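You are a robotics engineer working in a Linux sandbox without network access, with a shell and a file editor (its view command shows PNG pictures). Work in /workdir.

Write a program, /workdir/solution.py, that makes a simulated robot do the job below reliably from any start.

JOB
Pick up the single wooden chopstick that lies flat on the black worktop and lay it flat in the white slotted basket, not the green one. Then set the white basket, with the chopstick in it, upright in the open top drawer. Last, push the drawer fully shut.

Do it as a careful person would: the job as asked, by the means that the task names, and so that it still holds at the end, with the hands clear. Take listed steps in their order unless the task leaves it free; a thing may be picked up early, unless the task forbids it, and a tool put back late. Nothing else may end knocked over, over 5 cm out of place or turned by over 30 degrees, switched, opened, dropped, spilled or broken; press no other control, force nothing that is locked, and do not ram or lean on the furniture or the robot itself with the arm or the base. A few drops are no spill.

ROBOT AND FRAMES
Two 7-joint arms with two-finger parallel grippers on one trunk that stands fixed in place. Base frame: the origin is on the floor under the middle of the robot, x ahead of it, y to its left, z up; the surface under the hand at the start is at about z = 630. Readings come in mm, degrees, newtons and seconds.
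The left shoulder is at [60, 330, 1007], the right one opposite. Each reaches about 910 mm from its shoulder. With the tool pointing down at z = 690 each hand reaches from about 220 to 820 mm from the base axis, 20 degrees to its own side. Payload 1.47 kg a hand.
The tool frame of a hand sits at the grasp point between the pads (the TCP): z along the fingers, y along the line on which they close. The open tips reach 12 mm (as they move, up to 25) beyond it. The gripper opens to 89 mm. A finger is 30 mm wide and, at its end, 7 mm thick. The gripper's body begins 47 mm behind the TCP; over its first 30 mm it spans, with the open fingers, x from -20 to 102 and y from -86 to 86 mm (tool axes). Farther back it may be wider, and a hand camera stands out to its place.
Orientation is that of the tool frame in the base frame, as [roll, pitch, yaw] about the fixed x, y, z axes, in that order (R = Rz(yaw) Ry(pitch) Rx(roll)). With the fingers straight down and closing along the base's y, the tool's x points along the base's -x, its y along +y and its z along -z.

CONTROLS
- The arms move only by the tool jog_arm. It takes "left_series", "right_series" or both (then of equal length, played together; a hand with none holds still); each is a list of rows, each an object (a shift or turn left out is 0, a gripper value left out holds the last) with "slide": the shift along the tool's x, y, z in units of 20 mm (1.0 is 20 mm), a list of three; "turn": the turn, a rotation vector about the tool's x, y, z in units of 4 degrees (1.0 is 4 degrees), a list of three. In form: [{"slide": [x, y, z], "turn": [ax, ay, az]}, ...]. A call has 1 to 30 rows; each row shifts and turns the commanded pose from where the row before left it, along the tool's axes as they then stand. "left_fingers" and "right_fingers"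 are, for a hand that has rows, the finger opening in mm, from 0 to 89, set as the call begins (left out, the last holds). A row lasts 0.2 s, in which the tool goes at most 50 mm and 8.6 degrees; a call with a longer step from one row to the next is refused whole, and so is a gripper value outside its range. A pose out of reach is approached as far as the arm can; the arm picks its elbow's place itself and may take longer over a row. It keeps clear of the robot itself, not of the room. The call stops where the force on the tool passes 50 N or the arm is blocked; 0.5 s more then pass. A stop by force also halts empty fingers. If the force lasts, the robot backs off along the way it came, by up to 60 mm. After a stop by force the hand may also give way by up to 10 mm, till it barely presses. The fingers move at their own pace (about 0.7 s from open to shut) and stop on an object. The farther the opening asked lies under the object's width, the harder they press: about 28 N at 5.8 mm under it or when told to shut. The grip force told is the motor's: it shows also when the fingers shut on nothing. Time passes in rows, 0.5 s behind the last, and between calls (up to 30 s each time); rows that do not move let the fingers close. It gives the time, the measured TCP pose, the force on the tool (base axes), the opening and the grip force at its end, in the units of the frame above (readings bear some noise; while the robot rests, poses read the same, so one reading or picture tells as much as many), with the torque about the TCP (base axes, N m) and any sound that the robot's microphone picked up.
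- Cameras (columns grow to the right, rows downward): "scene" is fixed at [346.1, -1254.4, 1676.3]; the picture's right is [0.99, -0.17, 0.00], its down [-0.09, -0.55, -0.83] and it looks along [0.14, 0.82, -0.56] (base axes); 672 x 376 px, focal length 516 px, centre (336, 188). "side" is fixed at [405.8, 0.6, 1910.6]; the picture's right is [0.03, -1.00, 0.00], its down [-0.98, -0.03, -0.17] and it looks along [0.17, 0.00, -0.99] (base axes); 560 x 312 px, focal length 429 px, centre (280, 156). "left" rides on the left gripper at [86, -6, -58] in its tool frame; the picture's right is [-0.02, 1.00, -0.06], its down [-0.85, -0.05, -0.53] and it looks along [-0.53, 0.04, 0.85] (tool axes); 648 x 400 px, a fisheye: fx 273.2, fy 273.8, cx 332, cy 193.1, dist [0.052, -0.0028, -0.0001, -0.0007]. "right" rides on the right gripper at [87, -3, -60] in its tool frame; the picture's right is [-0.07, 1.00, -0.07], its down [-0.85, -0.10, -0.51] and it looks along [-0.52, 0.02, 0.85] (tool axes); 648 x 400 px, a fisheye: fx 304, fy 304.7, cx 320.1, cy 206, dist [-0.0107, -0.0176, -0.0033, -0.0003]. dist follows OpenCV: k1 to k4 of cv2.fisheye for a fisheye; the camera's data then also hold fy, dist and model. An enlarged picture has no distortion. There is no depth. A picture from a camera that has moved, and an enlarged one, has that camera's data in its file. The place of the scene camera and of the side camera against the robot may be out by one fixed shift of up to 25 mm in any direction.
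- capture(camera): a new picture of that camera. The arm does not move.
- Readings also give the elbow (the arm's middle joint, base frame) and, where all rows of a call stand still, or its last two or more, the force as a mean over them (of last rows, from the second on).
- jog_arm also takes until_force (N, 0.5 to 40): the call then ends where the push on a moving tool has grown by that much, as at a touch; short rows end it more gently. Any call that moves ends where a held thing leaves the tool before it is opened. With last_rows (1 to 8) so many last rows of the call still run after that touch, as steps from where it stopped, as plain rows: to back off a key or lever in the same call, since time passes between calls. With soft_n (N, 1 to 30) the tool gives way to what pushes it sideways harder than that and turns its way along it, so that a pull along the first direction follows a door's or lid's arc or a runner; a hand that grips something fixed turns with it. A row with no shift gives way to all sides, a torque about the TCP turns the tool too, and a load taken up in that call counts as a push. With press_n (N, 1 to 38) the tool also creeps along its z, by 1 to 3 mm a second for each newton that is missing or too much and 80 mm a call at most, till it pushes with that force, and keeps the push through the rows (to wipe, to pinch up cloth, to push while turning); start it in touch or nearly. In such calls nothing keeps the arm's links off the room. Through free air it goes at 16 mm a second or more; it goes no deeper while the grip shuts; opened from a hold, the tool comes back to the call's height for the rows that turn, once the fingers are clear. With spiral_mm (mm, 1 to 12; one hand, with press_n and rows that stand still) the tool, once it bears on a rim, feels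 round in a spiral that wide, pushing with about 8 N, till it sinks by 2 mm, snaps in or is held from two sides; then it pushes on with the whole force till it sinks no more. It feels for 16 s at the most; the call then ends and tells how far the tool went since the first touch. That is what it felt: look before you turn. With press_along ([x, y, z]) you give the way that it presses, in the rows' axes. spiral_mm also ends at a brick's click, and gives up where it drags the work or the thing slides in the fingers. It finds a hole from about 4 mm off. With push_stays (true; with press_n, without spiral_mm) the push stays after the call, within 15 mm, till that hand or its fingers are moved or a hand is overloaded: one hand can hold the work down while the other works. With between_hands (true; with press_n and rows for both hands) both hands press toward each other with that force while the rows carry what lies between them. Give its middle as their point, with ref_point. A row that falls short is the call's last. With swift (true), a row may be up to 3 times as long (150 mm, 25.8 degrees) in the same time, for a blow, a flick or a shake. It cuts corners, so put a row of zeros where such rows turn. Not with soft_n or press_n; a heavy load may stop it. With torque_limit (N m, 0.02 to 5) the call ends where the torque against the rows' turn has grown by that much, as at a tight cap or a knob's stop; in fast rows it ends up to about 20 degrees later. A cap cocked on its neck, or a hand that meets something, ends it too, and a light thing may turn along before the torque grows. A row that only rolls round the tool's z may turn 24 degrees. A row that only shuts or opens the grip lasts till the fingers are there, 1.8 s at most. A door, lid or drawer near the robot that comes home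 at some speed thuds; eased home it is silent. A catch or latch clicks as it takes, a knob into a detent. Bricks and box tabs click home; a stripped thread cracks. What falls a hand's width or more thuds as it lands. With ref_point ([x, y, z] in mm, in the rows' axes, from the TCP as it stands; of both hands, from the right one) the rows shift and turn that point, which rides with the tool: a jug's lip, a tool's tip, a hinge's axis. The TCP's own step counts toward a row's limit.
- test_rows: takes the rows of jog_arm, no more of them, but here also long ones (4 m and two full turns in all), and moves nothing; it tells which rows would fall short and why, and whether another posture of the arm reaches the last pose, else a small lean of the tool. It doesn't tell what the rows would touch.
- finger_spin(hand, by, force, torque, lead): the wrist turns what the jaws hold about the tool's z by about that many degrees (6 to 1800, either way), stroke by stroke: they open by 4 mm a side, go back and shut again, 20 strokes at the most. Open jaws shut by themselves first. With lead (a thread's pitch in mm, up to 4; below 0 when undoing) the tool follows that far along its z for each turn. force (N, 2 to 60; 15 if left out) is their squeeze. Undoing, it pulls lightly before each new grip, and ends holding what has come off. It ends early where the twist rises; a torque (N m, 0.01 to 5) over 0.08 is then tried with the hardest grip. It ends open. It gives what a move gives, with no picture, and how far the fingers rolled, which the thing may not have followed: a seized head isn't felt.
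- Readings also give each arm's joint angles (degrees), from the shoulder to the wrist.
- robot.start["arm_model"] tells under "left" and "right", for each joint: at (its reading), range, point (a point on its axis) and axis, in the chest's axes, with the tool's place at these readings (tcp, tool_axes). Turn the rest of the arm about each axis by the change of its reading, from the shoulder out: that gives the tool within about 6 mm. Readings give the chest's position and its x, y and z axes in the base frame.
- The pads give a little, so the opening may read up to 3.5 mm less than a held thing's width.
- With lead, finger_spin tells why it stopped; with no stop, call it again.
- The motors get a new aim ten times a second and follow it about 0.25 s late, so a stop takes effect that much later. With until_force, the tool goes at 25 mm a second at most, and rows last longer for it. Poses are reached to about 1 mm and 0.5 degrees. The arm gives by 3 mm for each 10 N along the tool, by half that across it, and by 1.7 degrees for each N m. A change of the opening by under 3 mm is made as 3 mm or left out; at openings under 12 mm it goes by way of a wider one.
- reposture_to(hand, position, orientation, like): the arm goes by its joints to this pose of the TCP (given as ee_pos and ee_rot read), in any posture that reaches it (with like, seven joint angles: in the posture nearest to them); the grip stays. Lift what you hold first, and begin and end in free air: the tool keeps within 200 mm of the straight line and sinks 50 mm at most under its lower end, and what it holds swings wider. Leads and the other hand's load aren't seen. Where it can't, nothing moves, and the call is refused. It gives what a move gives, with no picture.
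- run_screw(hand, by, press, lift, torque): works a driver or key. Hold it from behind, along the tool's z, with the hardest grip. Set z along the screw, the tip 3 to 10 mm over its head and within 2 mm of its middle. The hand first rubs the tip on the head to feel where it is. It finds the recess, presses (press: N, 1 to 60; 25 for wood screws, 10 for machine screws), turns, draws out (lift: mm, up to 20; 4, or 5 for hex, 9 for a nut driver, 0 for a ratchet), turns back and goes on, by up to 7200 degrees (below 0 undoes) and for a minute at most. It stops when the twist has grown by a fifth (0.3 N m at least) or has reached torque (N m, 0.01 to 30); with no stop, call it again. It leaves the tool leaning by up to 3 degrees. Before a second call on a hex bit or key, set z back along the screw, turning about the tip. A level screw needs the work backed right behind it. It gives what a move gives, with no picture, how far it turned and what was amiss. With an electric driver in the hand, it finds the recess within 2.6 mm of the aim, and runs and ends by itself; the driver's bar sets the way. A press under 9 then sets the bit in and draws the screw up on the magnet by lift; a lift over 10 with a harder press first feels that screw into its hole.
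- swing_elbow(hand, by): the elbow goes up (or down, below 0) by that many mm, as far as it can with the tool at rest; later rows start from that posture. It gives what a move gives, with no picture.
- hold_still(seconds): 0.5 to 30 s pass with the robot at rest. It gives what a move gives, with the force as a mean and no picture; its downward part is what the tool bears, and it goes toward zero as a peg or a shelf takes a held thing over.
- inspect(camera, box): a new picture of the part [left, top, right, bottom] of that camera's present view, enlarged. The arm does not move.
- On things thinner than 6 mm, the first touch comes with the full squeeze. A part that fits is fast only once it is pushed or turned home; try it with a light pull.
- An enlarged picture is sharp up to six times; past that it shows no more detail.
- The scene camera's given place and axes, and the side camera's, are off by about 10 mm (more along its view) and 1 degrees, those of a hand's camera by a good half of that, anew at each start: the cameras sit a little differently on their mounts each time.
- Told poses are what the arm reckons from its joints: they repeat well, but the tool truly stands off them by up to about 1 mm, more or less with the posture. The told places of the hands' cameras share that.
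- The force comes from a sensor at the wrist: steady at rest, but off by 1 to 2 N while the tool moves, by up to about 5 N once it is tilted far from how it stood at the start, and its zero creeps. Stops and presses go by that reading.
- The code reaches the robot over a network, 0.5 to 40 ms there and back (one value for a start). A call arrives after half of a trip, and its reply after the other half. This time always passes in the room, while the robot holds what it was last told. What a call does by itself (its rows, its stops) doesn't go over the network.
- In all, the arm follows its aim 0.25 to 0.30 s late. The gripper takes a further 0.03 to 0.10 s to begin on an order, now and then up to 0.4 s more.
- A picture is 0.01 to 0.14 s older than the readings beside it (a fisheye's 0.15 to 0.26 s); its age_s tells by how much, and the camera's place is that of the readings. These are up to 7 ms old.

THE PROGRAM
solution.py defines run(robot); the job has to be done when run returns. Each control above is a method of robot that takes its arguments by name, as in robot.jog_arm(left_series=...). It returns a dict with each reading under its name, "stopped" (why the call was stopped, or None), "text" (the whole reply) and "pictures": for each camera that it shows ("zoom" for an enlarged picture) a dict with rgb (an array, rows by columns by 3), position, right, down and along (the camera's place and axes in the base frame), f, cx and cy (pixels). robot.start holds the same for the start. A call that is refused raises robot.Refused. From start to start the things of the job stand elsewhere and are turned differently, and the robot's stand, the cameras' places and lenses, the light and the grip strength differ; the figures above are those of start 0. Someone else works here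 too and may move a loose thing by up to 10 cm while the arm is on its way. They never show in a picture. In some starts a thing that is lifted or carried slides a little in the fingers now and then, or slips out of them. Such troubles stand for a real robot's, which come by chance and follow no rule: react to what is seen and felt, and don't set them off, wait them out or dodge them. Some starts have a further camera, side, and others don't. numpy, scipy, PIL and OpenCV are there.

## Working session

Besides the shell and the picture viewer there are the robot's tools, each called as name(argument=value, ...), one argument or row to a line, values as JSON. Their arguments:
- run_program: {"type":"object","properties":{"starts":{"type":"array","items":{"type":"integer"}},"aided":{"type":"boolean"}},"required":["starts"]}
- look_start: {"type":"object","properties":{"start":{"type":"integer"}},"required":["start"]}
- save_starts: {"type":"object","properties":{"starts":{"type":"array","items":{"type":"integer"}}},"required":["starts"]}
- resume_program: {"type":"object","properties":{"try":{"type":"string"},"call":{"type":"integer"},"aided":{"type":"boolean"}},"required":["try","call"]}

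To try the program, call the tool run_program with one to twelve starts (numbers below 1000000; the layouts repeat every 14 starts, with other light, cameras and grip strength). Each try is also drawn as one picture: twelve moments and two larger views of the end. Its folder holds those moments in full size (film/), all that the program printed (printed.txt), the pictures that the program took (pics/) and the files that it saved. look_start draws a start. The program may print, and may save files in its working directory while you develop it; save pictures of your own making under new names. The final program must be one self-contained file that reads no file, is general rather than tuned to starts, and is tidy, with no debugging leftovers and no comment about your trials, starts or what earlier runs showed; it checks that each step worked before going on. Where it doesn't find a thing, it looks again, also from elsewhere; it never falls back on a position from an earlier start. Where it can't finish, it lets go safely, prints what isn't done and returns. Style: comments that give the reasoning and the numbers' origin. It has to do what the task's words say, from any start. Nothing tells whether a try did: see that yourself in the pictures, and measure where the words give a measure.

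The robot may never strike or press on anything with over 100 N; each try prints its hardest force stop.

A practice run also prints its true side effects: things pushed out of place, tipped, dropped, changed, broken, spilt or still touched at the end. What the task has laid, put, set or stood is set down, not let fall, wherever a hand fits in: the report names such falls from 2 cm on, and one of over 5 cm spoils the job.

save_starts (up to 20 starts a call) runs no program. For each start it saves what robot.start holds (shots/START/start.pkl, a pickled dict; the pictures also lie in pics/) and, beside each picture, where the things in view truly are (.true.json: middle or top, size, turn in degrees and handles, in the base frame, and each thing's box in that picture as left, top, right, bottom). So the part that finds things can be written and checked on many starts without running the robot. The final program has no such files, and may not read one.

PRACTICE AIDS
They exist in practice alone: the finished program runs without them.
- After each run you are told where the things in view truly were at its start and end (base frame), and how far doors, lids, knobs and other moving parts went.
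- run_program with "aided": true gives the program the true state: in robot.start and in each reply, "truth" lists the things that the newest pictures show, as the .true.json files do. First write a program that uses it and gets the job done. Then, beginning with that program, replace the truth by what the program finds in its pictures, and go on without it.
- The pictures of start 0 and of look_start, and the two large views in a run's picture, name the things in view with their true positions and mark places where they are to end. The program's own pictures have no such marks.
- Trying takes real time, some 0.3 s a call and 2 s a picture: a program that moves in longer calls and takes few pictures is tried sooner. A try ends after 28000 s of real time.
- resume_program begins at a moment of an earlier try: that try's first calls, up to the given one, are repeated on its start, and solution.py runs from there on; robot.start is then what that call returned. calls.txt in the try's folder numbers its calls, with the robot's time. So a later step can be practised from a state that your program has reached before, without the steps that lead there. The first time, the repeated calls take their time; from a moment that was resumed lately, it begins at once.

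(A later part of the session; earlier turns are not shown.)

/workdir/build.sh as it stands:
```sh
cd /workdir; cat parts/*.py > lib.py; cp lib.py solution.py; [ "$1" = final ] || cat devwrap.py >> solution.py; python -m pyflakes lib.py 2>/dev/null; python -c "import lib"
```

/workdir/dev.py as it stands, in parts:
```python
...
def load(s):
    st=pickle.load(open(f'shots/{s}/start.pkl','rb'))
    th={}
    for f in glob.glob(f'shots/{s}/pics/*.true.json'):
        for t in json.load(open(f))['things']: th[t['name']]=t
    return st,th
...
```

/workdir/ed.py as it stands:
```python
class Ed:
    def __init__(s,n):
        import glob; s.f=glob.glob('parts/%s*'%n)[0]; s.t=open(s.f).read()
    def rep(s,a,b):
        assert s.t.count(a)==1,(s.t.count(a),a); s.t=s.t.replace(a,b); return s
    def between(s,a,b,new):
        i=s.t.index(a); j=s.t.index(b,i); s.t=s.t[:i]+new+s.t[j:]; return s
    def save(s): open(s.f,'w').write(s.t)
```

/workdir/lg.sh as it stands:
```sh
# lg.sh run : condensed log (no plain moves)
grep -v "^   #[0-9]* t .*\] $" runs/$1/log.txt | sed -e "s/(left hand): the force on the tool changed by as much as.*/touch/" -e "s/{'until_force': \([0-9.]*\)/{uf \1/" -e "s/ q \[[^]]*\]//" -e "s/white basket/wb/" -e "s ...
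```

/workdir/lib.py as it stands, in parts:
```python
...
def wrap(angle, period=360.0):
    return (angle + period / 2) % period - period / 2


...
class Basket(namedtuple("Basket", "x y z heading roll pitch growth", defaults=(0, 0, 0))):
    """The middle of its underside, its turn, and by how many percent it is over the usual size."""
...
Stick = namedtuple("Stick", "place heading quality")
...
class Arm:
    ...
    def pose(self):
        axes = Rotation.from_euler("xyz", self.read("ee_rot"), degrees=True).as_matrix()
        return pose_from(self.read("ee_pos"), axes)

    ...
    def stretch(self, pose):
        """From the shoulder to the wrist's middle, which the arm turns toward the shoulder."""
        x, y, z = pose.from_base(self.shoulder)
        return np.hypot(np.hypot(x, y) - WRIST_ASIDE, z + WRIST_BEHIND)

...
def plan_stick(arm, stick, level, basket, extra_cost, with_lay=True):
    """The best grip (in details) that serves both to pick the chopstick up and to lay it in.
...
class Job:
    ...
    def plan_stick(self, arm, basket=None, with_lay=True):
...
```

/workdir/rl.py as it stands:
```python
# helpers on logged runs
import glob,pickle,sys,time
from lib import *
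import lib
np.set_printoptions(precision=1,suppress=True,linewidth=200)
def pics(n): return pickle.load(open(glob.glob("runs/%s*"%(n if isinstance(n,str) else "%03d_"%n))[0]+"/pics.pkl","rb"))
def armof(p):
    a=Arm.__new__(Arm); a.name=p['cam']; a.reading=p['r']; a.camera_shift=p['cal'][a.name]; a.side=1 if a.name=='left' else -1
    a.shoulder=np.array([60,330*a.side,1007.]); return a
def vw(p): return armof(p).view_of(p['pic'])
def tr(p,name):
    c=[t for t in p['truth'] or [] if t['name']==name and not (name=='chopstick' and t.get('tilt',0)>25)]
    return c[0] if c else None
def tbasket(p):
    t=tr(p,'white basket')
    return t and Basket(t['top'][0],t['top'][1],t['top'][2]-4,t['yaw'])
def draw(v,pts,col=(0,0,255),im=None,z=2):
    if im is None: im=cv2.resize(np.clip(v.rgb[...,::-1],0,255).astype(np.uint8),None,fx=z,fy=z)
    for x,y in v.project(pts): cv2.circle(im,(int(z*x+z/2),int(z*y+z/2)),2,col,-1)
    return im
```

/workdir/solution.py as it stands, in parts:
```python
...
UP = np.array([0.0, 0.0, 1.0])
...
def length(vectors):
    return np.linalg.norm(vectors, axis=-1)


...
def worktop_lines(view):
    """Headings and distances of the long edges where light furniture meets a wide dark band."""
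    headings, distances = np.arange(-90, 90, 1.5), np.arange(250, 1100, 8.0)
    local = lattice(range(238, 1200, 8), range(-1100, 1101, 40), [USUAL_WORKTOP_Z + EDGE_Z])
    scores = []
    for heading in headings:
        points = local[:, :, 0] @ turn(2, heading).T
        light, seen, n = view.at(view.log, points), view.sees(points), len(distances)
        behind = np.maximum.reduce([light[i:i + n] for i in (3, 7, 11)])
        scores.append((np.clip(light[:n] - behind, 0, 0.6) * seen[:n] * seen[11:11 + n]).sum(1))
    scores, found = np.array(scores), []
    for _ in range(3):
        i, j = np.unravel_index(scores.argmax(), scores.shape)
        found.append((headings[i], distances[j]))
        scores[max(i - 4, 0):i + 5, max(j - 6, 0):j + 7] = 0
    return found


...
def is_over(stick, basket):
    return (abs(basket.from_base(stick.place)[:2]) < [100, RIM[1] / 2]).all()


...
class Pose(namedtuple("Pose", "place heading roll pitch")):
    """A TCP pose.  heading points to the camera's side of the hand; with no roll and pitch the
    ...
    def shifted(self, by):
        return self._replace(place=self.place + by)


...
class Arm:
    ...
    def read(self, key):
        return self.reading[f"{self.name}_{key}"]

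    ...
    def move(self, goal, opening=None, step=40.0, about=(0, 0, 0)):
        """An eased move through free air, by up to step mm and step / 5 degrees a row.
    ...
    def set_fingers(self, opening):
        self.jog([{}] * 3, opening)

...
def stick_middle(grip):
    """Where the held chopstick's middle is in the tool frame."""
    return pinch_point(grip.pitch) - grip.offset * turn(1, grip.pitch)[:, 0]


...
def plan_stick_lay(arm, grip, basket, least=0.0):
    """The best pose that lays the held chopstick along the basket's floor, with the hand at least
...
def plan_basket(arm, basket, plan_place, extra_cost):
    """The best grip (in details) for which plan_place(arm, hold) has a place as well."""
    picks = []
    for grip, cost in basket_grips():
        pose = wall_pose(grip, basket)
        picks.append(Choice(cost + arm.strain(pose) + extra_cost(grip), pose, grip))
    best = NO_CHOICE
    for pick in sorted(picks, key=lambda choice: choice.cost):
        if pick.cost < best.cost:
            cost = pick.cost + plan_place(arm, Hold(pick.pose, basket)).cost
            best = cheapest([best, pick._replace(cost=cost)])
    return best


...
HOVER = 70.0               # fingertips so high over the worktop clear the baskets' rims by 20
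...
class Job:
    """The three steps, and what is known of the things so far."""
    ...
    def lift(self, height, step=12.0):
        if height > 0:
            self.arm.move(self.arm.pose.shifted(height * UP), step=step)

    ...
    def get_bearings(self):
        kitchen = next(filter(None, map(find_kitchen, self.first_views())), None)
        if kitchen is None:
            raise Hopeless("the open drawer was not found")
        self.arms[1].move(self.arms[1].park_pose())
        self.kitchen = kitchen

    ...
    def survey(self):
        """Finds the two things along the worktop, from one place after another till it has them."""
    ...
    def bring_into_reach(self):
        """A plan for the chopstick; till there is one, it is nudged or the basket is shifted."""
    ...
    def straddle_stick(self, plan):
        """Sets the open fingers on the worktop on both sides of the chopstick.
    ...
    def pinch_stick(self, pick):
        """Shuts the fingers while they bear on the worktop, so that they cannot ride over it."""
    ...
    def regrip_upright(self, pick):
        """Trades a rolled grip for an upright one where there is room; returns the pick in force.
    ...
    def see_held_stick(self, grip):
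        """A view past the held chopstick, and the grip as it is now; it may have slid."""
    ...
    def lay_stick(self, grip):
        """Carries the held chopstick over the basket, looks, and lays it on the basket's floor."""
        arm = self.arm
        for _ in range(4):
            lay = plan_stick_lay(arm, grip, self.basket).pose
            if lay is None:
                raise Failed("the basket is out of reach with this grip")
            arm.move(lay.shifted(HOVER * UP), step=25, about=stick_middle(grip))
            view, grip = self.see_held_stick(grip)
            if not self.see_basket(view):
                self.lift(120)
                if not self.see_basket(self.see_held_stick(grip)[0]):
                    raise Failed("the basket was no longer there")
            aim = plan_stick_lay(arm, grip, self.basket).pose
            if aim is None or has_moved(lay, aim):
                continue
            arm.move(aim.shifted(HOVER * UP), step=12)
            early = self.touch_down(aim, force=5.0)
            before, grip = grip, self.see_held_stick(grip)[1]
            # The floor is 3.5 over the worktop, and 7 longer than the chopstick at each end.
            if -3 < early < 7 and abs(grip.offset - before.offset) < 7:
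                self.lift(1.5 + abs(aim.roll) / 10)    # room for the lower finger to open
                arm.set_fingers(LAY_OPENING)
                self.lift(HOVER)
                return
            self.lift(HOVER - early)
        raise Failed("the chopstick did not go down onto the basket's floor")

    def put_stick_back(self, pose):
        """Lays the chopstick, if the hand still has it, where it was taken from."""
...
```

```bash
cd /workdir && cp -r parts keep/parts_036; python ev.py 036; sh lg.sh 036_start3022 200 | sed -n 18,46p; grep -h "PIC.*chopstick,\[.* 9[0-9][0-9]\.\]" runs/036*/log.txt | cut -c1-90
```

```text
036_start265908 H(-10,1,-80)r5.5 t1 t-0 t0 regrip -81 -80.5 t0 -82 B(270,-1,-20,-20) d3/0 d1/0 d1/0 t0 click
036_start3022 t4 nudge_stickT H(0,1,-80)r-11.0 t3 t0 t0 regrip -80.5 -80.5 t-0 -80 B(90,1,-20,0) d3/0 d3/0 d1/0 t1 click
036_start420012 t1 nudge_stickT H(0,1,-80)r-11.0 t1 t0 t1 regrip -79 -78.5 t-0 -78.5 B(90,1,-20,0) d1/0 d4/3 d1/0 t1 click
036_start560001 H(0,1,-80)r-11.0 t3 t0 t0 regrip -82 -82 t0 -82 B(270,1,0,-20) d2/1 d1/0 d1/0 t0 click
036_start733332 t1 nudge_stickT H(0,1,-80)r-11.0 t1 t0 t0 regrip -81 -79.5 t-0 -79 B(90,1,-20,0) d2/0 d5/4 d1/0 t-0 click
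036_start840012 t-1 nudge_stickT H(0,1,-80)r-11.0 t-1 t-0 t0 regrip -79.5 -79 t-0 -78.5 B(90,1,-20,0) d2/0 d1/0 d1/1 t0 click
036_start881245 H(0,1,-80)r-11.0 t3 t0 t1 regrip -79 -79 t1 -79 B(270,1,-20,-20) d3/1 d8/4 d1/0 t1 click
find_white_basket -> B(771.5,30.9,848.2,66.2,,1.36) q 0.88
find_stick -> Stick([829.  319.4 851.3],70.5,1.01)
best_arm -> Choice(12.2,Pose([798.3 245.4 875.8],70.5,-11.0,0),StickGrip(0,1,-80))
   #18 PIC 2 (wb,[768.  29. 855.],66.0,) tilt (0,0)
find_stick -> Stick([823.4 312.1 851.3],70.5,0.73)
hover_over_stick -> (StickGrip(0,1,-80),Choice(3.1,Pose([791.7 238.5 875.8],69.7,-11.0,0),22.0))
   #22 t 62.5 l 30 {uf 3.0} [792.6 238.5 879.2] F [-0.6  0.5  0.7] o 21.6 {'stopped': 'row 25 touch
touch_down -> 3.4
   #25 t 66.3 l 11 {uf 3.0} [792.7 238.4 878.7] F [-0.1  0.4  0.7] o 15.6 {'stopped': 'row 5 touch
touch_down -> 0.07
pinch_stick -> None 851.2 6.8
   #31 t 75.2 l 14 {uf 3.0} [748.1 254.9 876.6] F [-0.4  0.2  0.3] o 15.9 {'stopped': 'row 6 touch
touch_down -> 0.38
pinch_stick -> None 851.2 6.8
regrip_upright -> Choice(0,Pose([747.5 254.9 876.2],69.7,0,0),16.0)
   #36 PIC 3 (wb,[768.  29. 855.],66.0,) tilt (0,0)
held_offset -> -80.5
   #39 PIC 4 (wb,[768.  29. 855.],66.0,) tilt (0,0)
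held_offset -> -80.5
see_basket -> True B(766.9,29.7,851.2,66.1,,0.41) q 0.86
   #43 t 94.7 l 21 {uf 5.0} [728.8 -41.5 881.2] F [0.1 0.4 0.7] o 6.8 {'stopped': 'row 16 touch
touch_down -> -0.46
   #45 PIC 5 (wb,[768.  29. 855.],66.0,) tilt (0,0)
held_offset -> -80.0
   #52 PIC 6 (wb,[768.  29. 855.],66.0,) tilt (0,0)
see_basket -> True B(769.4,30.4,851.2,66.2,,0.56) q 0.90
find_stick -> Stick([770.   32.3 858.2],66.2,0.91)
stick_is_in -> True
   #55 PIC 7 (wb,[768.  29. 855.],66.0,) tilt (0)
   #26 PIC 2 (chopstick,[726. 423. 920.],-82.0,(915.0,924.0)) (white basket,[792.  22. 851
   #30 PIC 3 (chopstick,[792.  22. 923.],-4.0,(916.0,930.0)) (white basket,[792.  22. 851.
   #26 PIC 2 (chopstick,[753. 353. 914.],88.0,(910.0,919.0)) (white basket,[731.  93. 845.
   #29 PIC 3 (chopstick,[735.  95. 918.],9.0,(913.0,923.0)) (white basket,[731.  93. 845.]
   #36 PIC 3 (chopstick,[769. 330. 924.],72.0,(919.0,928.0)) (white basket,[768.  29. 855.
   #39 PIC 4 (chopstick,[764.  35. 928.],66.0,(916.0,941.0)) (white basket,[768.  29. 855.
   #26 PIC 2 (chopstick,[749. 349. 914.],89.0,(909.0,918.0)) (white basket,[731.  93. 845.
   #29 PIC 3 (chopstick,[738.  94. 918.],9.0,(913.0,922.0)) (white basket,[731.  93. 845.]
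```

```bash
cd /workdir && grep -l "916.0,941.0" runs/036*/log.txt; python - <<'E'
from rl import *
for run in sorted(glob.glob('runs/036*')):
    P=pickle.load(open(run+'/pics.pkl','rb'))
    for i,p in enumerate(P):
        if 4<p['r']['left_opening']<10:
            a=armof(p); c=tr(p,'chopstick')
            print(run[9:],i,a.pose.place,np.array(a.pose[1:]),'%.0f'%a.stretch(a.pose),np.array(p['r']['left_joint angles']).round(),c and (c['centre'],c.get('tilt'),c['foot_top_z']))
E
```

```text
runs/036_start733332/log.txt
start265908 2 [714.6 504.5 943.2] [-82.1  -0.  -10.2] 635 [ -10.   52.  -21.   46.   26.   87. -107.] ([726.0, 423.0, 920.0], 12, [915.0, 924.0])
start265908 3 [710.5  27.5 947.2] [-4.  -0.1 -9.8] 627 [ 41.  51. -32.  52.  22.  73.  13.] ([792.0, 22.0, 923.0], 12, [916.0, 930.0])
start265908 4 [711.5  26.7 878.2] [ -4.   -0.1 -10.2] 611 [ 44.  53. -32.  61.  25.  62.  11.] ([793.0, 21.0, 855.0], 12, [849.0, 861.0])
start3022 3 [744.3 255.  945.2] [69.5  0.1  0.2] 640 [ -1.  54.  20.  41. -16.  87.  81.] None
start3022 4 [726.1 -36.3 951.1] [ 66.1 -16.1  -0.2] 639 [ 22.  56.  18.  42. -18.  68. 101.] None
start3022 5 [728.8 -41.5 881.2] [ 65.9 -15.9   0. ] 631 [ 20.  59.  20.  49. -22.  59. 103.] None
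start420012 3 [745.5 259.  945.2] [65.6 -0.1 -0.5] 639 [ -4.  55.  27.  42. -22.  87.  79.] None
start420012 4 [726.7 -36.2 952.7] [ 66.2 -15.9   0. ] 641 [ 19.  58.  27.  40. -26.  70. 103.] None
start420012 5 [729.5 -40.1 881. ] [ 65.7 -15.9  -0. ] 631 [ 18.  60.  26.  49. -27.  60. 105.] None
start560001 2 [750.6 267.2 936.7] [87.9  0.  -0.2] 642 [ -0.  56.  15.  39. -13.  86.  97.] ([753.0, 353.0, 914.0], 6, [910.0, 919.0])
start560001 3 [651.2  81.6 941. ] [ 8.7 -0.1 -0.1] 593 [  2.  40.  32.  70. -21.  75.  42.] ([735.0, 95.0, 918.0], 5, [913.0, 923.0])
start560001 4 [649.2  79.1 871.1] [ 8.2 -0.1 -0.1] 575 [  2.  42.  31.  78. -22.  66.  43.] ([733.0, 91.0, 849.0], 5, [844.0, 853.0])
start733332 3 [743.5 249.  945.5] [72.4 -0.  -0.1] 640 [ 19.  56. -31.  41.  25.  88.  71.] ([769.0, 330.0, 924.0], 6, [919.0, 928.0])
start733332 4 [725.1 -38.9 952.6] [ 66.8 -16.    0.3] 640 [ 40.  58. -28.  40.  24.  70.  89.] ([764.0, 35.0, 928.0], 22, [916.0, 941.0])
start733332 5 [728.3 -41.8 881.6] [ 66.3 -16.    0.1] 631 [ 42.  60. -28.  49.  26.  60.  86.] ([767.0, 32.0, 861.0], 16, [853.0, 868.0])
start840012 3 [742.4 262.1 945.5] [66.2 -0.1  0. ] 637 [ -3.  52.  20.  45. -16.  85.  78.] None
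start840012 4 [723.1 -42.2 952.3] [ 65.9 -16.1   0.1] 640 [ 23.  56.  18.  41. -18.  68. 101.] None
start840012 5 [729.8 -41.3 881.4] [ 65.8 -16.1  -0.2] 631 [ 20.  59.  20.  49. -22.  59. 103.] None
start881245 2 [748.  265.8 935.5] [89.  -0.1 -0.3] 639 [ 18.  57. -35.  42.  28.  87.  85.] ([749.0, 349.0, 914.0], 6, [909.0, 918.0])
start881245 3 [655.4  80.  939.1] [ 9.  -0.1 -0.2] 596 [ 38.  39. -24.  69.  15.  74.  24.] ([738.0, 94.0, 918.0], 6, [913.0, 922.0])
start881245 4 [653.6  80.  870.2] [9.  0.5 0.2] 581 [ 38.  42. -22.  76.  16.  66.  23.] ([736.0, 94.0, 849.0], 6, [844.0, 853.0])
```

```bash
cd /workdir && cat > exp7.py <<'E'

# ======== grip endurance: carry to the basket and back several times with an end grip, then a middle grip
def _run(robot):
    job=Job(robot); job.get_bearings()
    for name,ok in (('end',lambda g:g.offset==-80),('mid',lambda g:abs(g.offset)<=20))*2:
        job.reluctance=lambda g:0 if not isinstance(g,StickGrip) or ok(g) else 50
        out=[]
        try:
            job.survey()
            if is_over(job.stick,job.basket): print('in basket'); return
            grip,pick=job.straddle_stick(job.bring_into_reach()); job.pinch_stick(pick); pick=job.regrip_upright(pick); arm=job.arm
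            out.append(tuple(grip)); job.lift(HOVER)
            lay=plan_stick_lay(arm,grip,job.basket).pose
            half=Pose(pick.pose.place*0.8+lay.place*0.2,pick.pose.heading-15,0,grip.pitch)
            for i in range(4):
                for goal in (half,pick.pose,half,pick.pose): arm.move(goal.shifted(HOVER*UP),step=15,about=stick_middle(grip))
                g=job.see_held_stick(grip)[1]
                c=[t for t in _PICS[-1]['truth'] if t['name']=='chopstick' and abs(t['centre'][2]-920)<40 and length(np.array(t['centre'])-arm.pose.place)<120]
                out.append((float(g.offset),c and c[0]['foot_top_z']))
            job.put_stick_back(pick.pose)
        except Failed as e:
            out.append(str(e)[25:80]); job.arm.set_fingers(16)
        print(name,*out)
E
cat exp7.py >> solution.py
```

```text
(no output)
```

run_program(
  starts=[881245,733332,1121,110],
  aided=true,
)

```text
start 881245: the program ran to its end; ended at 367 s after 199 calls; force stops 0; side effects: none; picture: runs/037_start881245/film.png
truly, at the start (base frame, mm): chopstick middle [803.0, 350.0, 845.0], turned 89.0 degrees; white basket top [731.0, 93.0, 845.0], turned -171.0 degrees; slotted basket middle [732.0, 89.0, 865.0], turned -171.0 degrees; top drawer inside top [586.0, -288.0, 621.0], turned -92.0 degrees; top drawer middle [575.0, -288.0, 655.0], slid to 280.0 (shut 0.0, open 420.0)
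truly, at the end (base frame, mm): chopstick middle [731.0, 348.0, 845.0], turned 89.0 degrees; white basket top [731.0, 93.0, 845.0], turned -171.0 degrees; slotted basket middle [732.0, 89.0, 865.0], turned -171.0 degrees; top drawer inside top [586.0, -288.0, 621.0], turned -92.0 degrees; top drawer middle [575.0, -288.0, 655.0], slid to 280.0 (shut 0.0, open 420.0); kitchen scale tare button middle [888.0, 429.0, 860.0], slid to -0.0 (shut 0.0, open 2.0); kitchen scale middle [990.0, 431.0, 850.0], turned -122.0 degrees; slotted basket middle [999.0, 146.0, 865.0], turned -89.0 degrees; sponge middle [965.0, 692.0, 858.0]
truly, parts that move: top drawer slides from 0 (shut) to 420 (open) mm: 280 at the start, 280 to 280 on the way, 280 at the end; kitchen scale tare button slides from 0 (shut) to 2 (open) mm: -0 at the start, -0 to -0 on the way, -0 at the end; crockery cupboard door turns from 0 (shut) to 92 (open) degrees: 0 at the start, 0 to 0 on the way, 0 at the end
end (0, 1, -80) (-81.0, [909.0, 920.0]) (-81.0, [909.0, 919.0]) (-81.0, [905.0, 922.0]) (-80.5, [905.0, 921.0])
mid (-10, -1, 0) (-1.0, [908.0, 921.0]) (-1.0, [908.0, 921.0]) (-1.0, [908.0, 920.0]) (-1.0, [908.0, 921.0])
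end (0, 1, -80) (-78.5, [910.0, 920.0]) (-78.0, [907.0, 922.0]) (-78.0, [907.0, 921.0]) (-78.0, [906.0, 921.0])
mid (-10, -1, 0) (-1.0, [910.0, 920.0]) (-1.0, [909.0, 920.0]) (-1.5, [909.0, 921.0]) (-2.0, [907.0, 921.0])

start 733332: the program ran to its end; ended at 415 s after 220 calls; force stops 0; side effects: none; picture: runs/037_start733332/film.png
truly, at the start (base frame, mm): chopstick middle [850.0, 308.0, 855.0], turned 81.0 degrees; white basket top [768.0, 29.0, 855.0], turned 66.0 degrees; slotted basket middle [765.0, 31.0, 875.0], turned 66.0 degrees; top drawer inside top [603.0, -305.0, 631.0], turned -90.0 degrees; top drawer middle [593.0, -305.0, 665.0], slid to 261.6 (shut 0.0, open 420.0)
truly, at the end (base frame, mm): chopstick middle [753.0, 374.0, 855.0], turned 53.0 degrees; white basket top [768.0, 29.0, 855.0], turned 66.0 degrees; slotted basket middle [765.0, 31.0, 875.0], turned 66.0 degrees; top drawer inside top [603.0, -305.0, 631.0], turned -90.0 degrees; top drawer middle [593.0, -305.0, 665.0], slid to 261.6 (shut 0.0, open 420.0); kitchen scale tare button middle [933.0, 347.0, 870.0], slid to -0.0 (shut 0.0, open 2.0); kitchen scale middle [1015.0, 409.0, 860.0], turned -86.0 degrees; slotted basket middle [987.0, 139.0, 875.0], turned -87.0 degrees; sponge middle [1003.0, 602.0, 868.0]
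truly, parts that move: top drawer slides from 0 (shut) to 420 (open) mm: 261.6 at the start, 261.6 to 261.6 on the way, 261.6 at the end; kitchen scale tare button slides from 0 (shut) to 2 (open) mm: -0 at the start, -0 to -0 on the way, -0 at the end; crockery cupboard door turns from 0 (shut) to 92 (open) degrees: 0 at the start, 0 to 0 on the way, 0 at the end
end (0, 1, -80) (-79.0, [919.0, 931.0]) (-79.5, [913.0, 931.0]) (-79.0, [915.0, 932.0]) (-79.0, [914.0, 932.0])
mid (0, 1, -80) (-79.0, [921.0, 930.0]) (-78.5, [921.0, 930.0]) (-79.0, [920.0, 930.0]) (-77.0, [918.0, 937.0])
end (0, 1, -80) (-80.0, [918.0, 931.0]) (-80.0, [918.0, 931.0]) (-80.0, [919.0, 931.0]) (-78.0, [909.0, 935.0])
mid (0, -1, 0) (-1.0, [920.0, 930.0]) (-1.0, [919.0, 928.0]) (0.0, [920.0, 930.0]) (-1.0, [921.0, 931.0])

start 1121: the program ran to its end; ended at 368 s after 196 calls; force stops 0; side effects: none; picture: runs/037_start1121/film.png
truly, at the start (base frame, mm): chopstick middle [803.0, 350.0, 845.0], turned 89.0 degrees; white basket top [731.0, 93.0, 845.0], turned -171.0 degrees; slotted basket middle [732.0, 89.0, 865.0], turned -171.0 degrees; top drawer inside top [586.0, -288.0, 621.0], turned -92.0 degrees; top drawer middle [575.0, -288.0, 655.0], slid to 280.0 (shut 0.0, open 420.0)
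truly, at the end (base frame, mm): chopstick middle [731.0, 342.0, 845.0], turned 90.0 degrees; white basket top [731.0, 93.0, 845.0], turned -171.0 degrees; slotted basket middle [732.0, 89.0, 865.0], turned -171.0 degrees; top drawer inside top [586.0, -288.0, 621.0], turned -92.0 degrees; top drawer middle [575.0, -288.0, 655.0], slid to 280.0 (shut 0.0, open 420.0); kitchen scale tare button middle [888.0, 429.0, 860.0], slid to -0.0 (shut 0.0, open 2.0); kitchen scale middle [990.0, 431.0, 850.0], turned -122.0 degrees; slotted basket middle [999.0, 146.0, 865.0], turned -89.0 degrees; sponge middle [965.0, 692.0, 858.0]
truly, parts that move: top drawer slides from 0 (shut) to 420 (open) mm: 280 at the start, 280 to 280 on the way, 280 at the end; kitchen scale tare button slides from 0 (shut) to 2 (open) mm: -0 at the start, -0 to -0 on the way, -0 at the end; crockery cupboard door turns from 0 (shut) to 92 (open) degrees: 0 at the start, 0 to 0 on the way, 0 at the end
end (0, 1, -80) (-80.0, [903.0, 921.0]) (-79.0, [897.0, 924.0]) (-79.5, [897.0, 925.0]) (-79.0, [897.0, 924.0])
mid (-10, -1, 0) (-3.0, [909.0, 920.0]) (-3.5, [909.0, 919.0]) (-3.5, [910.0, 921.0]) (-3.5, [909.0, 921.0])
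end (0, 1, -80) (-78.0, [907.0, 922.0]) (-77.5, [900.0, 924.0]) (-77.5, [899.0, 924.0]) (-78.0, [900.0, 924.0])
mid (-10, -1, 0) (-1.0, [909.0, 919.0]) (-3.0, [909.0, 919.0]) (-3.5, [908.0, 919.0]) (-4.0, [909.0, 920.0])

start 110: the program ran to its end; ended at 431 s after 226 calls; force stops 0; side effects: none; picture: runs/037_start110/film.png
truly, at the start (base frame, mm): chopstick middle [850.0, 308.0, 855.0], turned 81.0 degrees; white basket top [768.0, 29.0, 855.0], turned 66.0 degrees; slotted basket middle [765.0, 31.0, 875.0], turned 66.0 degrees; top drawer inside top [603.0, -305.0, 631.0], turned -90.0 degrees; top drawer middle [593.0, -305.0, 665.0], slid to 261.6 (shut 0.0, open 420.0)
truly, at the end (base frame, mm): chopstick middle [758.0, 359.0, 855.0], turned 56.0 degrees; white basket top [768.0, 29.0, 855.0], turned 66.0 degrees; slotted basket middle [765.0, 31.0, 875.0], turned 66.0 degrees; top drawer inside top [603.0, -305.0, 631.0], turned -90.0 degrees; top drawer middle [593.0, -305.0, 665.0], slid to 261.6 (shut 0.0, open 420.0); kitchen scale tare button middle [933.0, 347.0, 870.0], slid to -0.0 (shut 0.0, open 2.0); kitchen scale middle [1015.0, 409.0, 860.0], turned -86.0 degrees; slotted basket middle [987.0, 139.0, 875.0], turned -87.0 degrees; sponge middle [1003.0, 602.0, 868.0]
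truly, parts that move: top drawer slides from 0 (shut) to 420 (open) mm: 261.6 at the start, 261.6 to 261.6 on the way, 261.6 at the end; kitchen scale tare button slides from 0 (shut) to 2 (open) mm: -0 at the start, -0 to -0 on the way, -0 at the end; crockery cupboard door turns from 0 (shut) to 92 (open) degrees: 0 at the start, 0 to 0 on the way, 0 at the end
end (-10, 1, -80) (-80.0, [919.0, 930.0]) (-80.0, [919.0, 931.0]) (-80.0, [919.0, 931.0]) (-80.0, [920.0, 931.0])
mid (0, 1, -80) (-78.5, [920.0, 931.0]) (-79.0, [919.0, 931.0]) (-78.0, [919.0, 931.0]) (-78.5, [920.0, 932.0])
end (0, 1, -80) (-79.0, [921.0, 932.0]) (-78.0, [918.0, 933.0]) (-78.0, [902.0, 938.0]) (-78.0, [904.0, 938.0])
mid (0, -1, 0) (3.0, [919.0, 930.0]) (3.0, [919.0, 931.0]) (3.5, [920.0, 931.0]) (5.0, [921.0, 933.0])
```

```bash
cd /workdir && python - <<'E'
from ed import Ed
Ed('50').rep('abs(grip.offset) / 50 + extra_cost','abs(grip.offset) / 30 + extra_cost').rep('degrees of lean, 50 off the middle)','degrees of lean, 30 off the middle)').save()
E
sh build.sh; cat > t27.py <<'E'
from rl import *
from multiprocessing import Pool
from collections import Counter
LAY={0:(784,301,853,-28,702,18,-99),1:(803,350,845,89,731,93,-171),2:(170,944,844,-67,379,684,108),3:(773,308,848,27,711,-12,65),4:(417,789,843,-82,678,387,-74),5:(547,713,849,-27,518,544,-64),6:(754,427,851,-82,792,22,176),7:(749,530,860,157,791,227,-157),8:(708,196,851,164,652,-79,-85),9:(360,797,846,-121,531,570,-25),10:(857,317,850,178,757,-104,-32),11:(763,504,845,-16,749,-95,-52),12:(826,312,855,70,768,29,66),13:(732,389,844,-57,691,204,171)}
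p=pics('035_start3022')[0]; L=armof(p)
def job(n):
    rng=np.random.default_rng(n); x,y,z,h,bx,by,bh=LAY[n]; C=Counter(); z-=3.5
    for i in range(14):
        e=lambda:rng.normal(0,4) if i else 0
        S=Stick(np.array([x+e(),y+e(),z+3.5]),h+e()/4,1); B=Basket(bx+e(),by+e(),z,bh+e()/8)
        c=plan_stick(L,S,z,B,lambda g:0)
        if not c.pose: C['none']+=1; continue
        lay=plan_stick_lay(L,c.details._replace(offset=c.details.offset+e()),Basket(bx+e()/3,by+e()/3,z,bh))
        C['%s r%.0f s%.0f lay %s'%(tuple(c.details),c.pose.roll,wrap(c.pose.heading-S.heading,180),lay.pose and lay.pose.roll)]+=1
    return n,dict(C)
if __name__=='__main__':
    for r in Pool(4).map(job,LAY): print(*r)
E
python t27.py
```

```text
0 {'(-28, 1, 20) r0 s0 lay 0': 14}
1 {'(-10, -1, 0) r9 s0 lay 0': 10, '(0, 1, -80) r-11 s0 lay 0': 2, '(0, 1, -80) r-11 s-0 lay 0': 2}
2 {'(0, -1, 0) r0 s0 lay 0': 14}
3 {'(0, 1, -80) r0 s0 lay 8': 13, '(-20, 1, 40) r0 s0 lay 8': 1}
4 {'(0, -1, 0) r0 s0 lay 0': 14}
5 {'(0, -1, 0) r4 s0 lay 0': 4, '(0, 1, 40) r0 s0 lay 0': 2, '(0, -1, 0) r0 s0 lay 0': 5, '(0, -1, -20) r0 s0 lay 0': 3}
6 {'(-28, -1, 0) r-4 s0 lay 0': 13, '(-28, -1, -20) r-4 s0 lay 0': 1}
7 {'(-20, -1, 0) r0 s0 lay 0': 14}
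8 {'(-20, -1, 0) r0 s0 lay 0': 14}
9 {'(0, -1, 0) r0 s0 lay 0': 14}
10 {'(-28, -1, -20) r0 s0 lay 0': 9, '(-28, -1, -40) r0 s0 lay 0': 5}
11 {'(-20, 1, -80) r0 s0 lay 0': 14}
12 {'(0, 1, -80) r-11 s0 lay -16': 11, '(0, 1, -80) r-11 s-0 lay -16': 2, 'none': 1}
13 {'(0, -1, 0) r0 s0 lay 0': 14}
```

```bash
cd /workdir && python - <<'E'
from ed import Ed
Ed('50').rep('abs(grip.offset) / 30 + extra_cost','abs(grip.way * grip.offset - BALANCE) / 35 + extra_cost').rep('degrees of lean, 30 off the middle)','degrees of lean, 35 off balance)').save()
Ed('10').rep('''SLEEVE_END = -40.0         # from the middle, toward the tip
''','''SLEEVE_END = -40.0         # from the middle, toward the tip
BALANCE = -20.0            # likewise: where it balances, as it tapers from 9 thick to about 5
''').save()
E
sh build.sh; python t27.py; python chk.py | tail -2
```

```text
0 {'(0, 1, -80) r0 s0 lay 8': 14}
1 {'(0, 1, -80) r-11 s0 lay 0': 11, '(0, 1, -80) r-11 s-0 lay 0': 3}
2 {'(0, -1, 0) r0 s0 lay 0': 14}
3 {'(0, 1, -80) r0 s0 lay 8': 14}
4 {'(0, -1, 0) r0 s0 lay 0': 14}
5 {'(0, -1, 0) r4 s0 lay 0': 4, '(0, 1, -80) r0 s0 lay 0': 2, '(0, -1, 0) r0 s0 lay 0': 5, '(0, -1, -20) r0 s0 lay 0': 3}
6 {'(-10, 1, -80) r6 s0 lay 0': 12, '(-28, -1, 0) r-4 s0 lay 0': 1, '(-28, -1, -20) r-4 s0 lay 0': 1}
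7 {'(-20, -1, 0) r0 s0 lay 0': 14}
8 {'(-20, -1, 0) r0 s0 lay 0': 13, '(-10, -1, -20) r0 s0 lay 0': 1}
9 {'(0, -1, 0) r0 s0 lay 0': 14}
10 {'(-28, -1, -40) r0 s0 lay 0': 9, '(-28, -1, -20) r0 s0 lay 0': 5}
11 {'(-20, 1, -80) r0 s0 lay 0': 14}
12 {'(0, 1, -80) r-11 s0 lay -16': 11, '(0, 1, -80) r-11 s-0 lay -16': 2, 'none': 1}
13 {'(0, -1, 0) r0 s0 lay 0': 14}
[] 0 'n(STEPS[job.steps_done:])}.")\n'
't)\n\n\n# ' 'st\n\n\n# ' 'ne\n\n\n# ' 'e)\n\n\n# ' ' 5\n\n\n# ' '0)\n\n\n# ' 's)\n\n\n# ' 
```

```bash
cd /workdir && python - <<'E'
t=open('exp7.py').read()
t=t.replace("for name,ok in (('end',lambda g:g.offset==-80),('mid',lambda g:abs(g.offset)<=20))*2:","for name in ((-10,-1,0),(-28,-1,-40),(-20,1,-80),(-28,1,20),(-28,-1,0)):\n        ok=lambda g:tuple(g)==name")
t=t.replace("range(4)","range(3)").replace("print(name,*out)","print(*out)")
open('exp8.py','w').write(t)
E
sh build.sh; cat exp8.py >> solution.py
```

```text
(no output)
```

run_program(
  starts=[881245,1121,106,109],
  aided=true,
)

```text
start 881245: the program ran to its end; ended at 406 s after 220 calls; force stops 0; side effects: none; picture: runs/038_start881245/film.png
truly, at the start (base frame, mm): chopstick middle [803.0, 350.0, 845.0], turned 89.0 degrees; white basket top [731.0, 93.0, 845.0], turned -171.0 degrees; slotted basket middle [732.0, 89.0, 865.0], turned -171.0 degrees; top drawer inside top [586.0, -288.0, 621.0], turned -92.0 degrees; top drawer middle [575.0, -288.0, 655.0], slid to 280.0 (shut 0.0, open 420.0)
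truly, at the end (base frame, mm): chopstick middle [709.0, 347.0, 845.0], turned 89.0 degrees; white basket top [731.0, 93.0, 845.0], turned -171.0 degrees; slotted basket middle [732.0, 89.0, 865.0], turned -171.0 degrees; top drawer inside top [586.0, -288.0, 621.0], turned -92.0 degrees; top drawer middle [575.0, -288.0, 655.0], slid to 280.0 (shut 0.0, open 420.0); kitchen scale tare button middle [888.0, 429.0, 860.0], slid to -0.0 (shut 0.0, open 2.0); kitchen scale middle [990.0, 431.0, 850.0], turned -122.0 degrees; slotted basket middle [999.0, 146.0, 865.0], turned -89.0 degrees; sponge middle [965.0, 692.0, 858.0]
truly, parts that move: top drawer slides from 0 (shut) to 420 (open) mm: 280 at the start, 280 to 280 on the way, 280 at the end; kitchen scale tare button slides from 0 (shut) to 2 (open) mm: -0 at the start, -0 to -0 on the way, -0 at the end; crockery cupboard door turns from 0 (shut) to 92 (open) degrees: 0 at the start, 0 to 0 on the way, 0 at the end
(0, 1, -80) (-81.0, [910.0, 920.0]) (-80.5, [908.0, 919.0]) (-80.5, [906.0, 921.0])
(-28, -1, -40) (-40.0, [909.0, 920.0]) (-39.0, [908.0, 920.0]) (-39.0, [901.0, 922.0])
(-20, 1, -80) (-79.5, [908.0, 920.0]) (-79.5, [908.0, 920.0]) (-80.0, [909.0, 921.0])
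(-28, 1, 20) (21.0, [909.0, 921.0]) (21.5, [909.0, 920.0]) (21.5, [909.0, 920.0])
(-28, -1, 0) (-2.0, [910.0, 919.0]) (-2.0, [910.0, 919.0]) (-2.0, [909.0, 918.0])

start 1121: the program ran to its end; ended at 408 s after 221 calls; force stops 0; side effects: none; picture: runs/038_start1121/film.png
truly, at the start (base frame, mm): chopstick middle [803.0, 350.0, 845.0], turned 89.0 degrees; white basket top [731.0, 93.0, 845.0], turned -171.0 degrees; slotted basket middle [732.0, 89.0, 865.0], turned -171.0 degrees; top drawer inside top [586.0, -288.0, 621.0], turned -92.0 degrees; top drawer middle [575.0, -288.0, 655.0], slid to 280.0 (shut 0.0, open 420.0)
truly, at the end (base frame, mm): chopstick middle [709.0, 344.0, 845.0], turned 90.0 degrees; white basket top [731.0, 93.0, 845.0], turned -171.0 degrees; slotted basket middle [732.0, 89.0, 865.0], turned -171.0 degrees; top drawer inside top [586.0, -288.0, 621.0], turned -92.0 degrees; top drawer middle [575.0, -288.0, 655.0], slid to 280.0 (shut 0.0, open 420.0); kitchen scale tare button middle [888.0, 429.0, 860.0], slid to -0.0 (shut 0.0, open 2.0); kitchen scale middle [990.0, 431.0, 850.0], turned -122.0 degrees; slotted basket middle [999.0, 146.0, 865.0], turned -89.0 degrees; sponge middle [965.0, 692.0, 858.0]
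truly, parts that move: top drawer slides from 0 (shut) to 420 (open) mm: 280 at the start, 280 to 280 on the way, 280 at the end; kitchen scale tare button slides from 0 (shut) to 2 (open) mm: -0 at the start, -0 to -0 on the way, -0 at the end; crockery cupboard door turns from 0 (shut) to 92 (open) degrees: 0 at the start, 0 to 0 on the way, 0 at the end
(0, 1, -80) (-80.5, [911.0, 920.0]) (-80.0, [904.0, 922.0]) (-79.5, [903.0, 922.0])
(-28, -1, -40) (-40.5, [910.0, 919.0]) (-40.5, [910.0, 919.0]) (-40.0, [909.0, 919.0])
(-20, 1, -80) (-79.5, [909.0, 920.0]) (-79.0, [909.0, 921.0]) (-79.0, [910.0, 920.0])
(-28, 1, 20) (21.0, [909.0, 919.0]) (21.5, [910.0, 920.0]) (21.0, [909.0, 920.0])
(-28, -1, 0) (-1.0, [910.0, 921.0]) (-1.0, [910.0, 921.0]) (-1.5, [910.0, 919.0])

start 106: the program ran to its end; ended at 350 s after 194 calls; force stops 0; side effects: none; picture: runs/038_start106/film.png
truly, at the start (base frame, mm): chopstick middle [708.0, 196.0, 851.0], turned 164.0 degrees; white basket top [652.0, -79.0, 852.0], turned -85.0 degrees; slotted basket middle [656.0, -78.0, 872.0], turned -85.0 degrees; top drawer inside top [535.0, -276.0, 628.0], turned -95.0 degrees; top drawer middle [525.0, -275.0, 662.0], slid to 280.0 (shut 0.0, open 420.0)
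truly, at the end (base frame, mm): chopstick middle [711.0, 197.0, 851.0], turned 162.0 degrees; white basket top [652.0, -79.0, 852.0], turned -85.0 degrees; slotted basket middle [656.0, -78.0, 872.0], turned -85.0 degrees; top drawer inside top [535.0, -276.0, 628.0], turned -95.0 degrees; top drawer middle [525.0, -275.0, 662.0], slid to 280.0 (shut 0.0, open 420.0); slotted basket middle [968.0, 138.0, 872.0], turned -92.0 degrees; kitchen scale tare button middle [867.0, 450.0, 867.0], slid to -0.0 (shut 0.0, open 2.0); kitchen scale middle [969.0, 447.0, 857.0], turned -124.0 degrees; cutlery holder middle [960.0, -162.0, 910.0], turned -95.0 degrees; chopstick middle [941.0, -190.0, 930.0], turned -94.0 degrees; chopstick middle [954.0, -188.0, 933.0], turned -93.0 degrees
truly, parts that move: top drawer slides from 0 (shut) to 420 (open) mm: 280 at the start, 280 to 280 on the way, 280 at the end; kitchen scale tare button slides from 0 (shut) to 2 (open) mm: -0 at the start, -0 to -0 on the way, -0 at the end; crockery cupboard door turns from 0 (shut) to 92 (open) degrees: 0 at the start, 0 to 0 on the way, 0 at the end
(-10, -1, 0) (-1.0, [914.0, 924.0]) (-1.0, [914.0, 924.0]) (-1.0, [915.0, 925.0])
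(-28, -1, -40) (-40.0, [917.0, 927.0]) (-40.0, [916.0, 927.0]) (-40.5, [916.0, 926.0])
(-20, -1, 0) (0.0, [916.0, 927.0]) (0.0, [917.0, 926.0]) (0.5, [916.0, 926.0])
(-20, -1, 0) (1.0, [916.0, 927.0]) (-0.5, [916.0, 925.0]) (-0.5, [917.0, 925.0])
(-28, -1, 0) (0.0, [917.0, 927.0]) (-1.0, [917.0, 925.0]) (-1.0, [917.0, 925.0])

start 109: the program ran to its end; ended at 417 s after 195 calls; force stops 0; side effects: none; picture: runs/038_start109/film.png
truly, at the start (base frame, mm): chopstick middle [763.0, 504.0, 845.0], turned -16.0 degrees; white basket top [749.0, -95.0, 845.0], turned -52.0 degrees; slotted basket middle [752.0, -92.0, 865.0], turned -52.0 degrees; top drawer inside top [594.0, -323.0, 621.0], turned -91.0 degrees; top drawer middle [583.0, -323.0, 655.0], slid to 280.0 (shut 0.0, open 420.0)
truly, at the end (base frame, mm): chopstick middle [760.0, 505.0, 845.0], turned -16.0 degrees; white basket top [749.0, -95.0, 845.0], turned -52.0 degrees; slotted basket middle [752.0, -92.0, 865.0], turned -52.0 degrees; top drawer inside top [594.0, -323.0, 621.0], turned -91.0 degrees; top drawer middle [583.0, -323.0, 655.0], slid to 280.0 (shut 0.0, open 420.0); sponge middle [995.0, 630.0, 858.0]; kitchen scale middle [1007.0, 419.0, 850.0], turned -56.0 degrees; spoon middle [990.0, 776.0, 850.0], turned -83.0 degrees; crumpled bag middle [847.0, 873.0, 883.0], turned -91.0 degrees
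truly, parts that move: top drawer slides from 0 (shut) to 420 (open) mm: 280 at the start, 280 to 280 on the way, 280 at the end; kitchen scale tare button slides from 0 (shut) to 2 (open) mm: -0 at the start, -0 to -0 on the way, -0 at the end
(-20, 1, -80) (-80.0, [908.0, 918.0]) (-80.0, [909.0, 918.0]) (-80.0, [900.0, 920.0])
(-20, 1, -80) (-80.0, [900.0, 921.0]) (-80.0, [887.0, 923.0]) (-80.0, [881.0, 924.0])
(-20, 1, -80) (-80.0, [899.0, 922.0]) (-80.0, [888.0, 923.0]) (-80.5, [879.0, 924.0])
(-20, 1, -80) (-78.5, [905.0, 920.0]) (-79.0, [905.0, 921.0]) (-79.0, [904.0, 920.0])
(-20, 1, -80) (-79.0, [911.0, 920.0]) (-79.0, [906.0, 920.0]) (-79.0, [906.0, 920.0])
```

```bash
cd /workdir && python - <<'E'
from ed import Ed
Ed('50').rep('abs(grip.way * grip.offset - BALANCE) / 35 + extra_cost','abs(grip.offset) / 30 + extra_cost').rep('degrees of lean, 35 off balance)','degrees of lean, 30 off the middle)').save()
Ed('10').rep('''BALANCE = -20.0            # likewise: where it balances, as it tapers from 9 thick to about 5
''','').save()
Ed('60').rep('''            arm.move(lay.shifted(HOVER * UP), step=25, about=stick_middle(grip))
''','''            droop = abs(grip.offset) / 6    # held by one end, the other may sink by 15 on the way
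            arm.move(lay.shifted((HOVER + droop) * UP), step=25, about=stick_middle(grip))
''').save()
E
sh build.sh; python chk.py | tail -2; cat >> solution.py <<'E'

_psl=plan_stick_lay
def plan_stick_lay(arm,grip,basket,least=0.0): return _psl(arm,grip,basket,least*2.5)
E
```

```text
[] 0 'n(STEPS[job.steps_done:])}.")\n'
't)\n\n\n# ' 'st\n\n\n# ' 'ne\n\n\n# ' 'e)\n\n\n# ' ' 5\n\n\n# ' '0)\n\n\n# ' 's)\n\n\n# ' 
```

run_program(
  starts=[3022,420012],
  aided=true,
)

```text
start 3022: the program ran to its end; ended at 255 s after 119 calls; force stops 0; side effects: none; picture: runs/039_start3022/film.png
truly, at the start (base frame, mm): chopstick middle [850.0, 308.0, 855.0], turned 81.0 degrees; white basket top [768.0, 29.0, 855.0], turned 66.0 degrees; slotted basket middle [765.0, 31.0, 875.0], turned 66.0 degrees; top drawer inside top [603.0, -305.0, 631.0], turned -90.0 degrees; top drawer middle [593.0, -305.0, 665.0], slid to 261.6 (shut 0.0, open 420.0)
truly, at the end (base frame, mm): chopstick middle [763.0, -306.0, 638.0], turned -88.0 degrees; slotted basket middle [751.0, -309.0, 655.0], turned -90.0 degrees; top drawer middle [854.0, -307.0, 665.0], slid to -0.0 (shut 0.0, open 420.0)
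truly, parts that move: top drawer slides from 0 (shut) to 420 (open) mm: 261.6 at the start, 0 to 261.6 on the way, -0 at the end; kitchen scale tare button slides from 0 (shut) to 2 (open) mm: -0 at the start, -0 to -0 on the way, -0 at the end
Done: the chopstick is in the white basket, and that is in the shut drawer.

start 420012: the program ran to its end; ended at 277 s after 128 calls; force stops 0; side effects: none; picture: runs/039_start420012/film.png
truly, at the start (base frame, mm): chopstick middle [850.0, 308.0, 855.0], turned 81.0 degrees; white basket top [768.0, 29.0, 855.0], turned 66.0 degrees; slotted basket middle [765.0, 31.0, 875.0], turned 66.0 degrees; top drawer inside top [603.0, -305.0, 631.0], turned -90.0 degrees; top drawer middle [593.0, -305.0, 665.0], slid to 261.6 (shut 0.0, open 420.0)
truly, at the end (base frame, mm): chopstick middle [744.0, -303.0, 638.0], turned -91.0 degrees; slotted basket middle [737.0, -306.0, 655.0], turned 90.0 degrees; top drawer middle [854.0, -307.0, 665.0], slid to -0.0 (shut 0.0, open 420.0)
truly, parts that move: top drawer slides from 0 (shut) to 420 (open) mm: 261.6 at the start, 0 to 261.6 on the way, -0 at the end; kitchen scale tare button slides from 0 (shut) to 2 (open) mm: -0 at the start, -0 to -0 on the way, -0 at the end
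Trouble: the fingers came down on the basket.
Done: the chopstick is in the white basket, and that is in the shut drawer.
```

```bash
cd /workdir && python ev.py 039; sh lg.sh 039_start420012 200 | grep -B14 -A22 "go_on FAILED" | grep -v "find_stick\|camera_shift\|basket_is_stowed"
```

```text
039_start3022 t4 nudge_stickT B(90,-1,-20,-10) d4/0 d28/0 d3/0 t-2 shift_basketT H(-10,1,-80)r-11.0 t3 t0 t0 regrip -83 -83 t0 -84 B(180,-1,0,0) d3/1 d2/0 d0/0 t-3 click
039_start420012 t1 nudge_stickT B(90,-1,0,-20) shift_basketb [the fingers came down on the basket] B(90,1,0,0) d2/0 d1/0 d0/0 t2 shift_basketT H(-20,1,-80)r-5.5 t1 t0 t0 regrip -79 -79 t0 -79 B(0,-1,0,0) d1/0 d2/0 d5/0 t-1 click
touch_down -> 1.21
nudge_stick -> True
best_arm -> Choice(36.4,None,None)
   #15 PIC 1 (wb,[768.  29. 855.],66.0,) tilt (0,0)
find_white_basket -> B(769.2,31.5,850.4,66.1,,0.73) q 0.88
best_arm -> Choice(inf,None,None)
best_arm -> Choice(2.92,Pose([717.6  44.9 897. ],66.1,-8.3,-20),BasketGrip(90,-1,0,-20))
   #18 PIC 2 (wb,[768.  29. 855.],66.0,) tilt (0,0)
see_basket -> True B(767.1,29.8,850.2,66.0,,0.77) q 0.86
hover_over_basket -> (BasketGrip(90,-1,0,-20),Pose([715.7  43.4 896.8],66.0,-8.3,-20))
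   #20 t 57.9 l 12 {uf 3.0} [715.8  42.7 929.8] F [0.5 0.2 1.4] o 21.1 {'stopped': 'row 6 touch
shift_basket FAILED the fingers came down on the basket
go_on FAILED the fingers came down on the basket
best_arm -> Choice(36.4,None,None)
   #24 PIC 3 (wb,[727. -26. 855.],66.0,) tilt (0,0)
find_white_basket -> B(728.8,-24.2,850.4,66.7,,0.74) q 0.87
best_arm -> Choice(inf,None,None)
best_arm -> Choice(0.23,Pose([681.1  -3.6 893.3],246.7,8.3,0),BasketGrip(90,1,0,0))
   #27 PIC 4 (wb,[727. -26. 855.],66.0,) tilt (0,0)
see_basket -> True B(728.2,-24.8,850.2,66.3,,0.81) q 0.88
hover_over_basket -> (BasketGrip(90,1,0,0),Pose([680.6  -4.  893.1],246.3,8.3,0))
   #33 PIC 5 (wb,[726. -25. 886.],66.0,) tilt (0,0)
see_held_basket ->  exp B(728.8,-25.1,881.0,66.3,-0.10,-0.00,0.81) got B(727.1,-24.4,882.3,66.3,-0.10,0.09,0.81) q 0.84
   #37 PIC 6 (wb,[691. -30. 884.],90.0,) tilt (0,0)
see_held_basket ->  exp B(691.5,-29.1,880.3,89.6,0.30,-0.11,0.81) got B(691.7,-28.7,880.7,89.6,0.30,-0.05,0.81) q 0.84
   #40 PIC 7 (wb,[691. -31. 884.],90.0,) tilt (0,0)
see_held_basket ->  exp B(691.8,-29.6,881.0,89.6,-0.20,-0.05,0.81) got B(691.7,-29.9,880.8,89.6,-0.20,-0.13,0.81) q 0.85
   #44 t 97.5 l 30 {uf 6.0} [642.  -30.  893.2] F [0.2 0.1 0.2] o 2.90 {'stopped': 'row 20 touch
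touch_down -> 1.50
shift_basket -> True
best_arm -> Choice(36.4,None,None)
   #50 PIC 8 (wb,[692. -31. 855.],90.0,) tilt (0,0)
find_white_basket -> B(694.2,-30.4,850.4,90.0,,0.59) q 0.83
```

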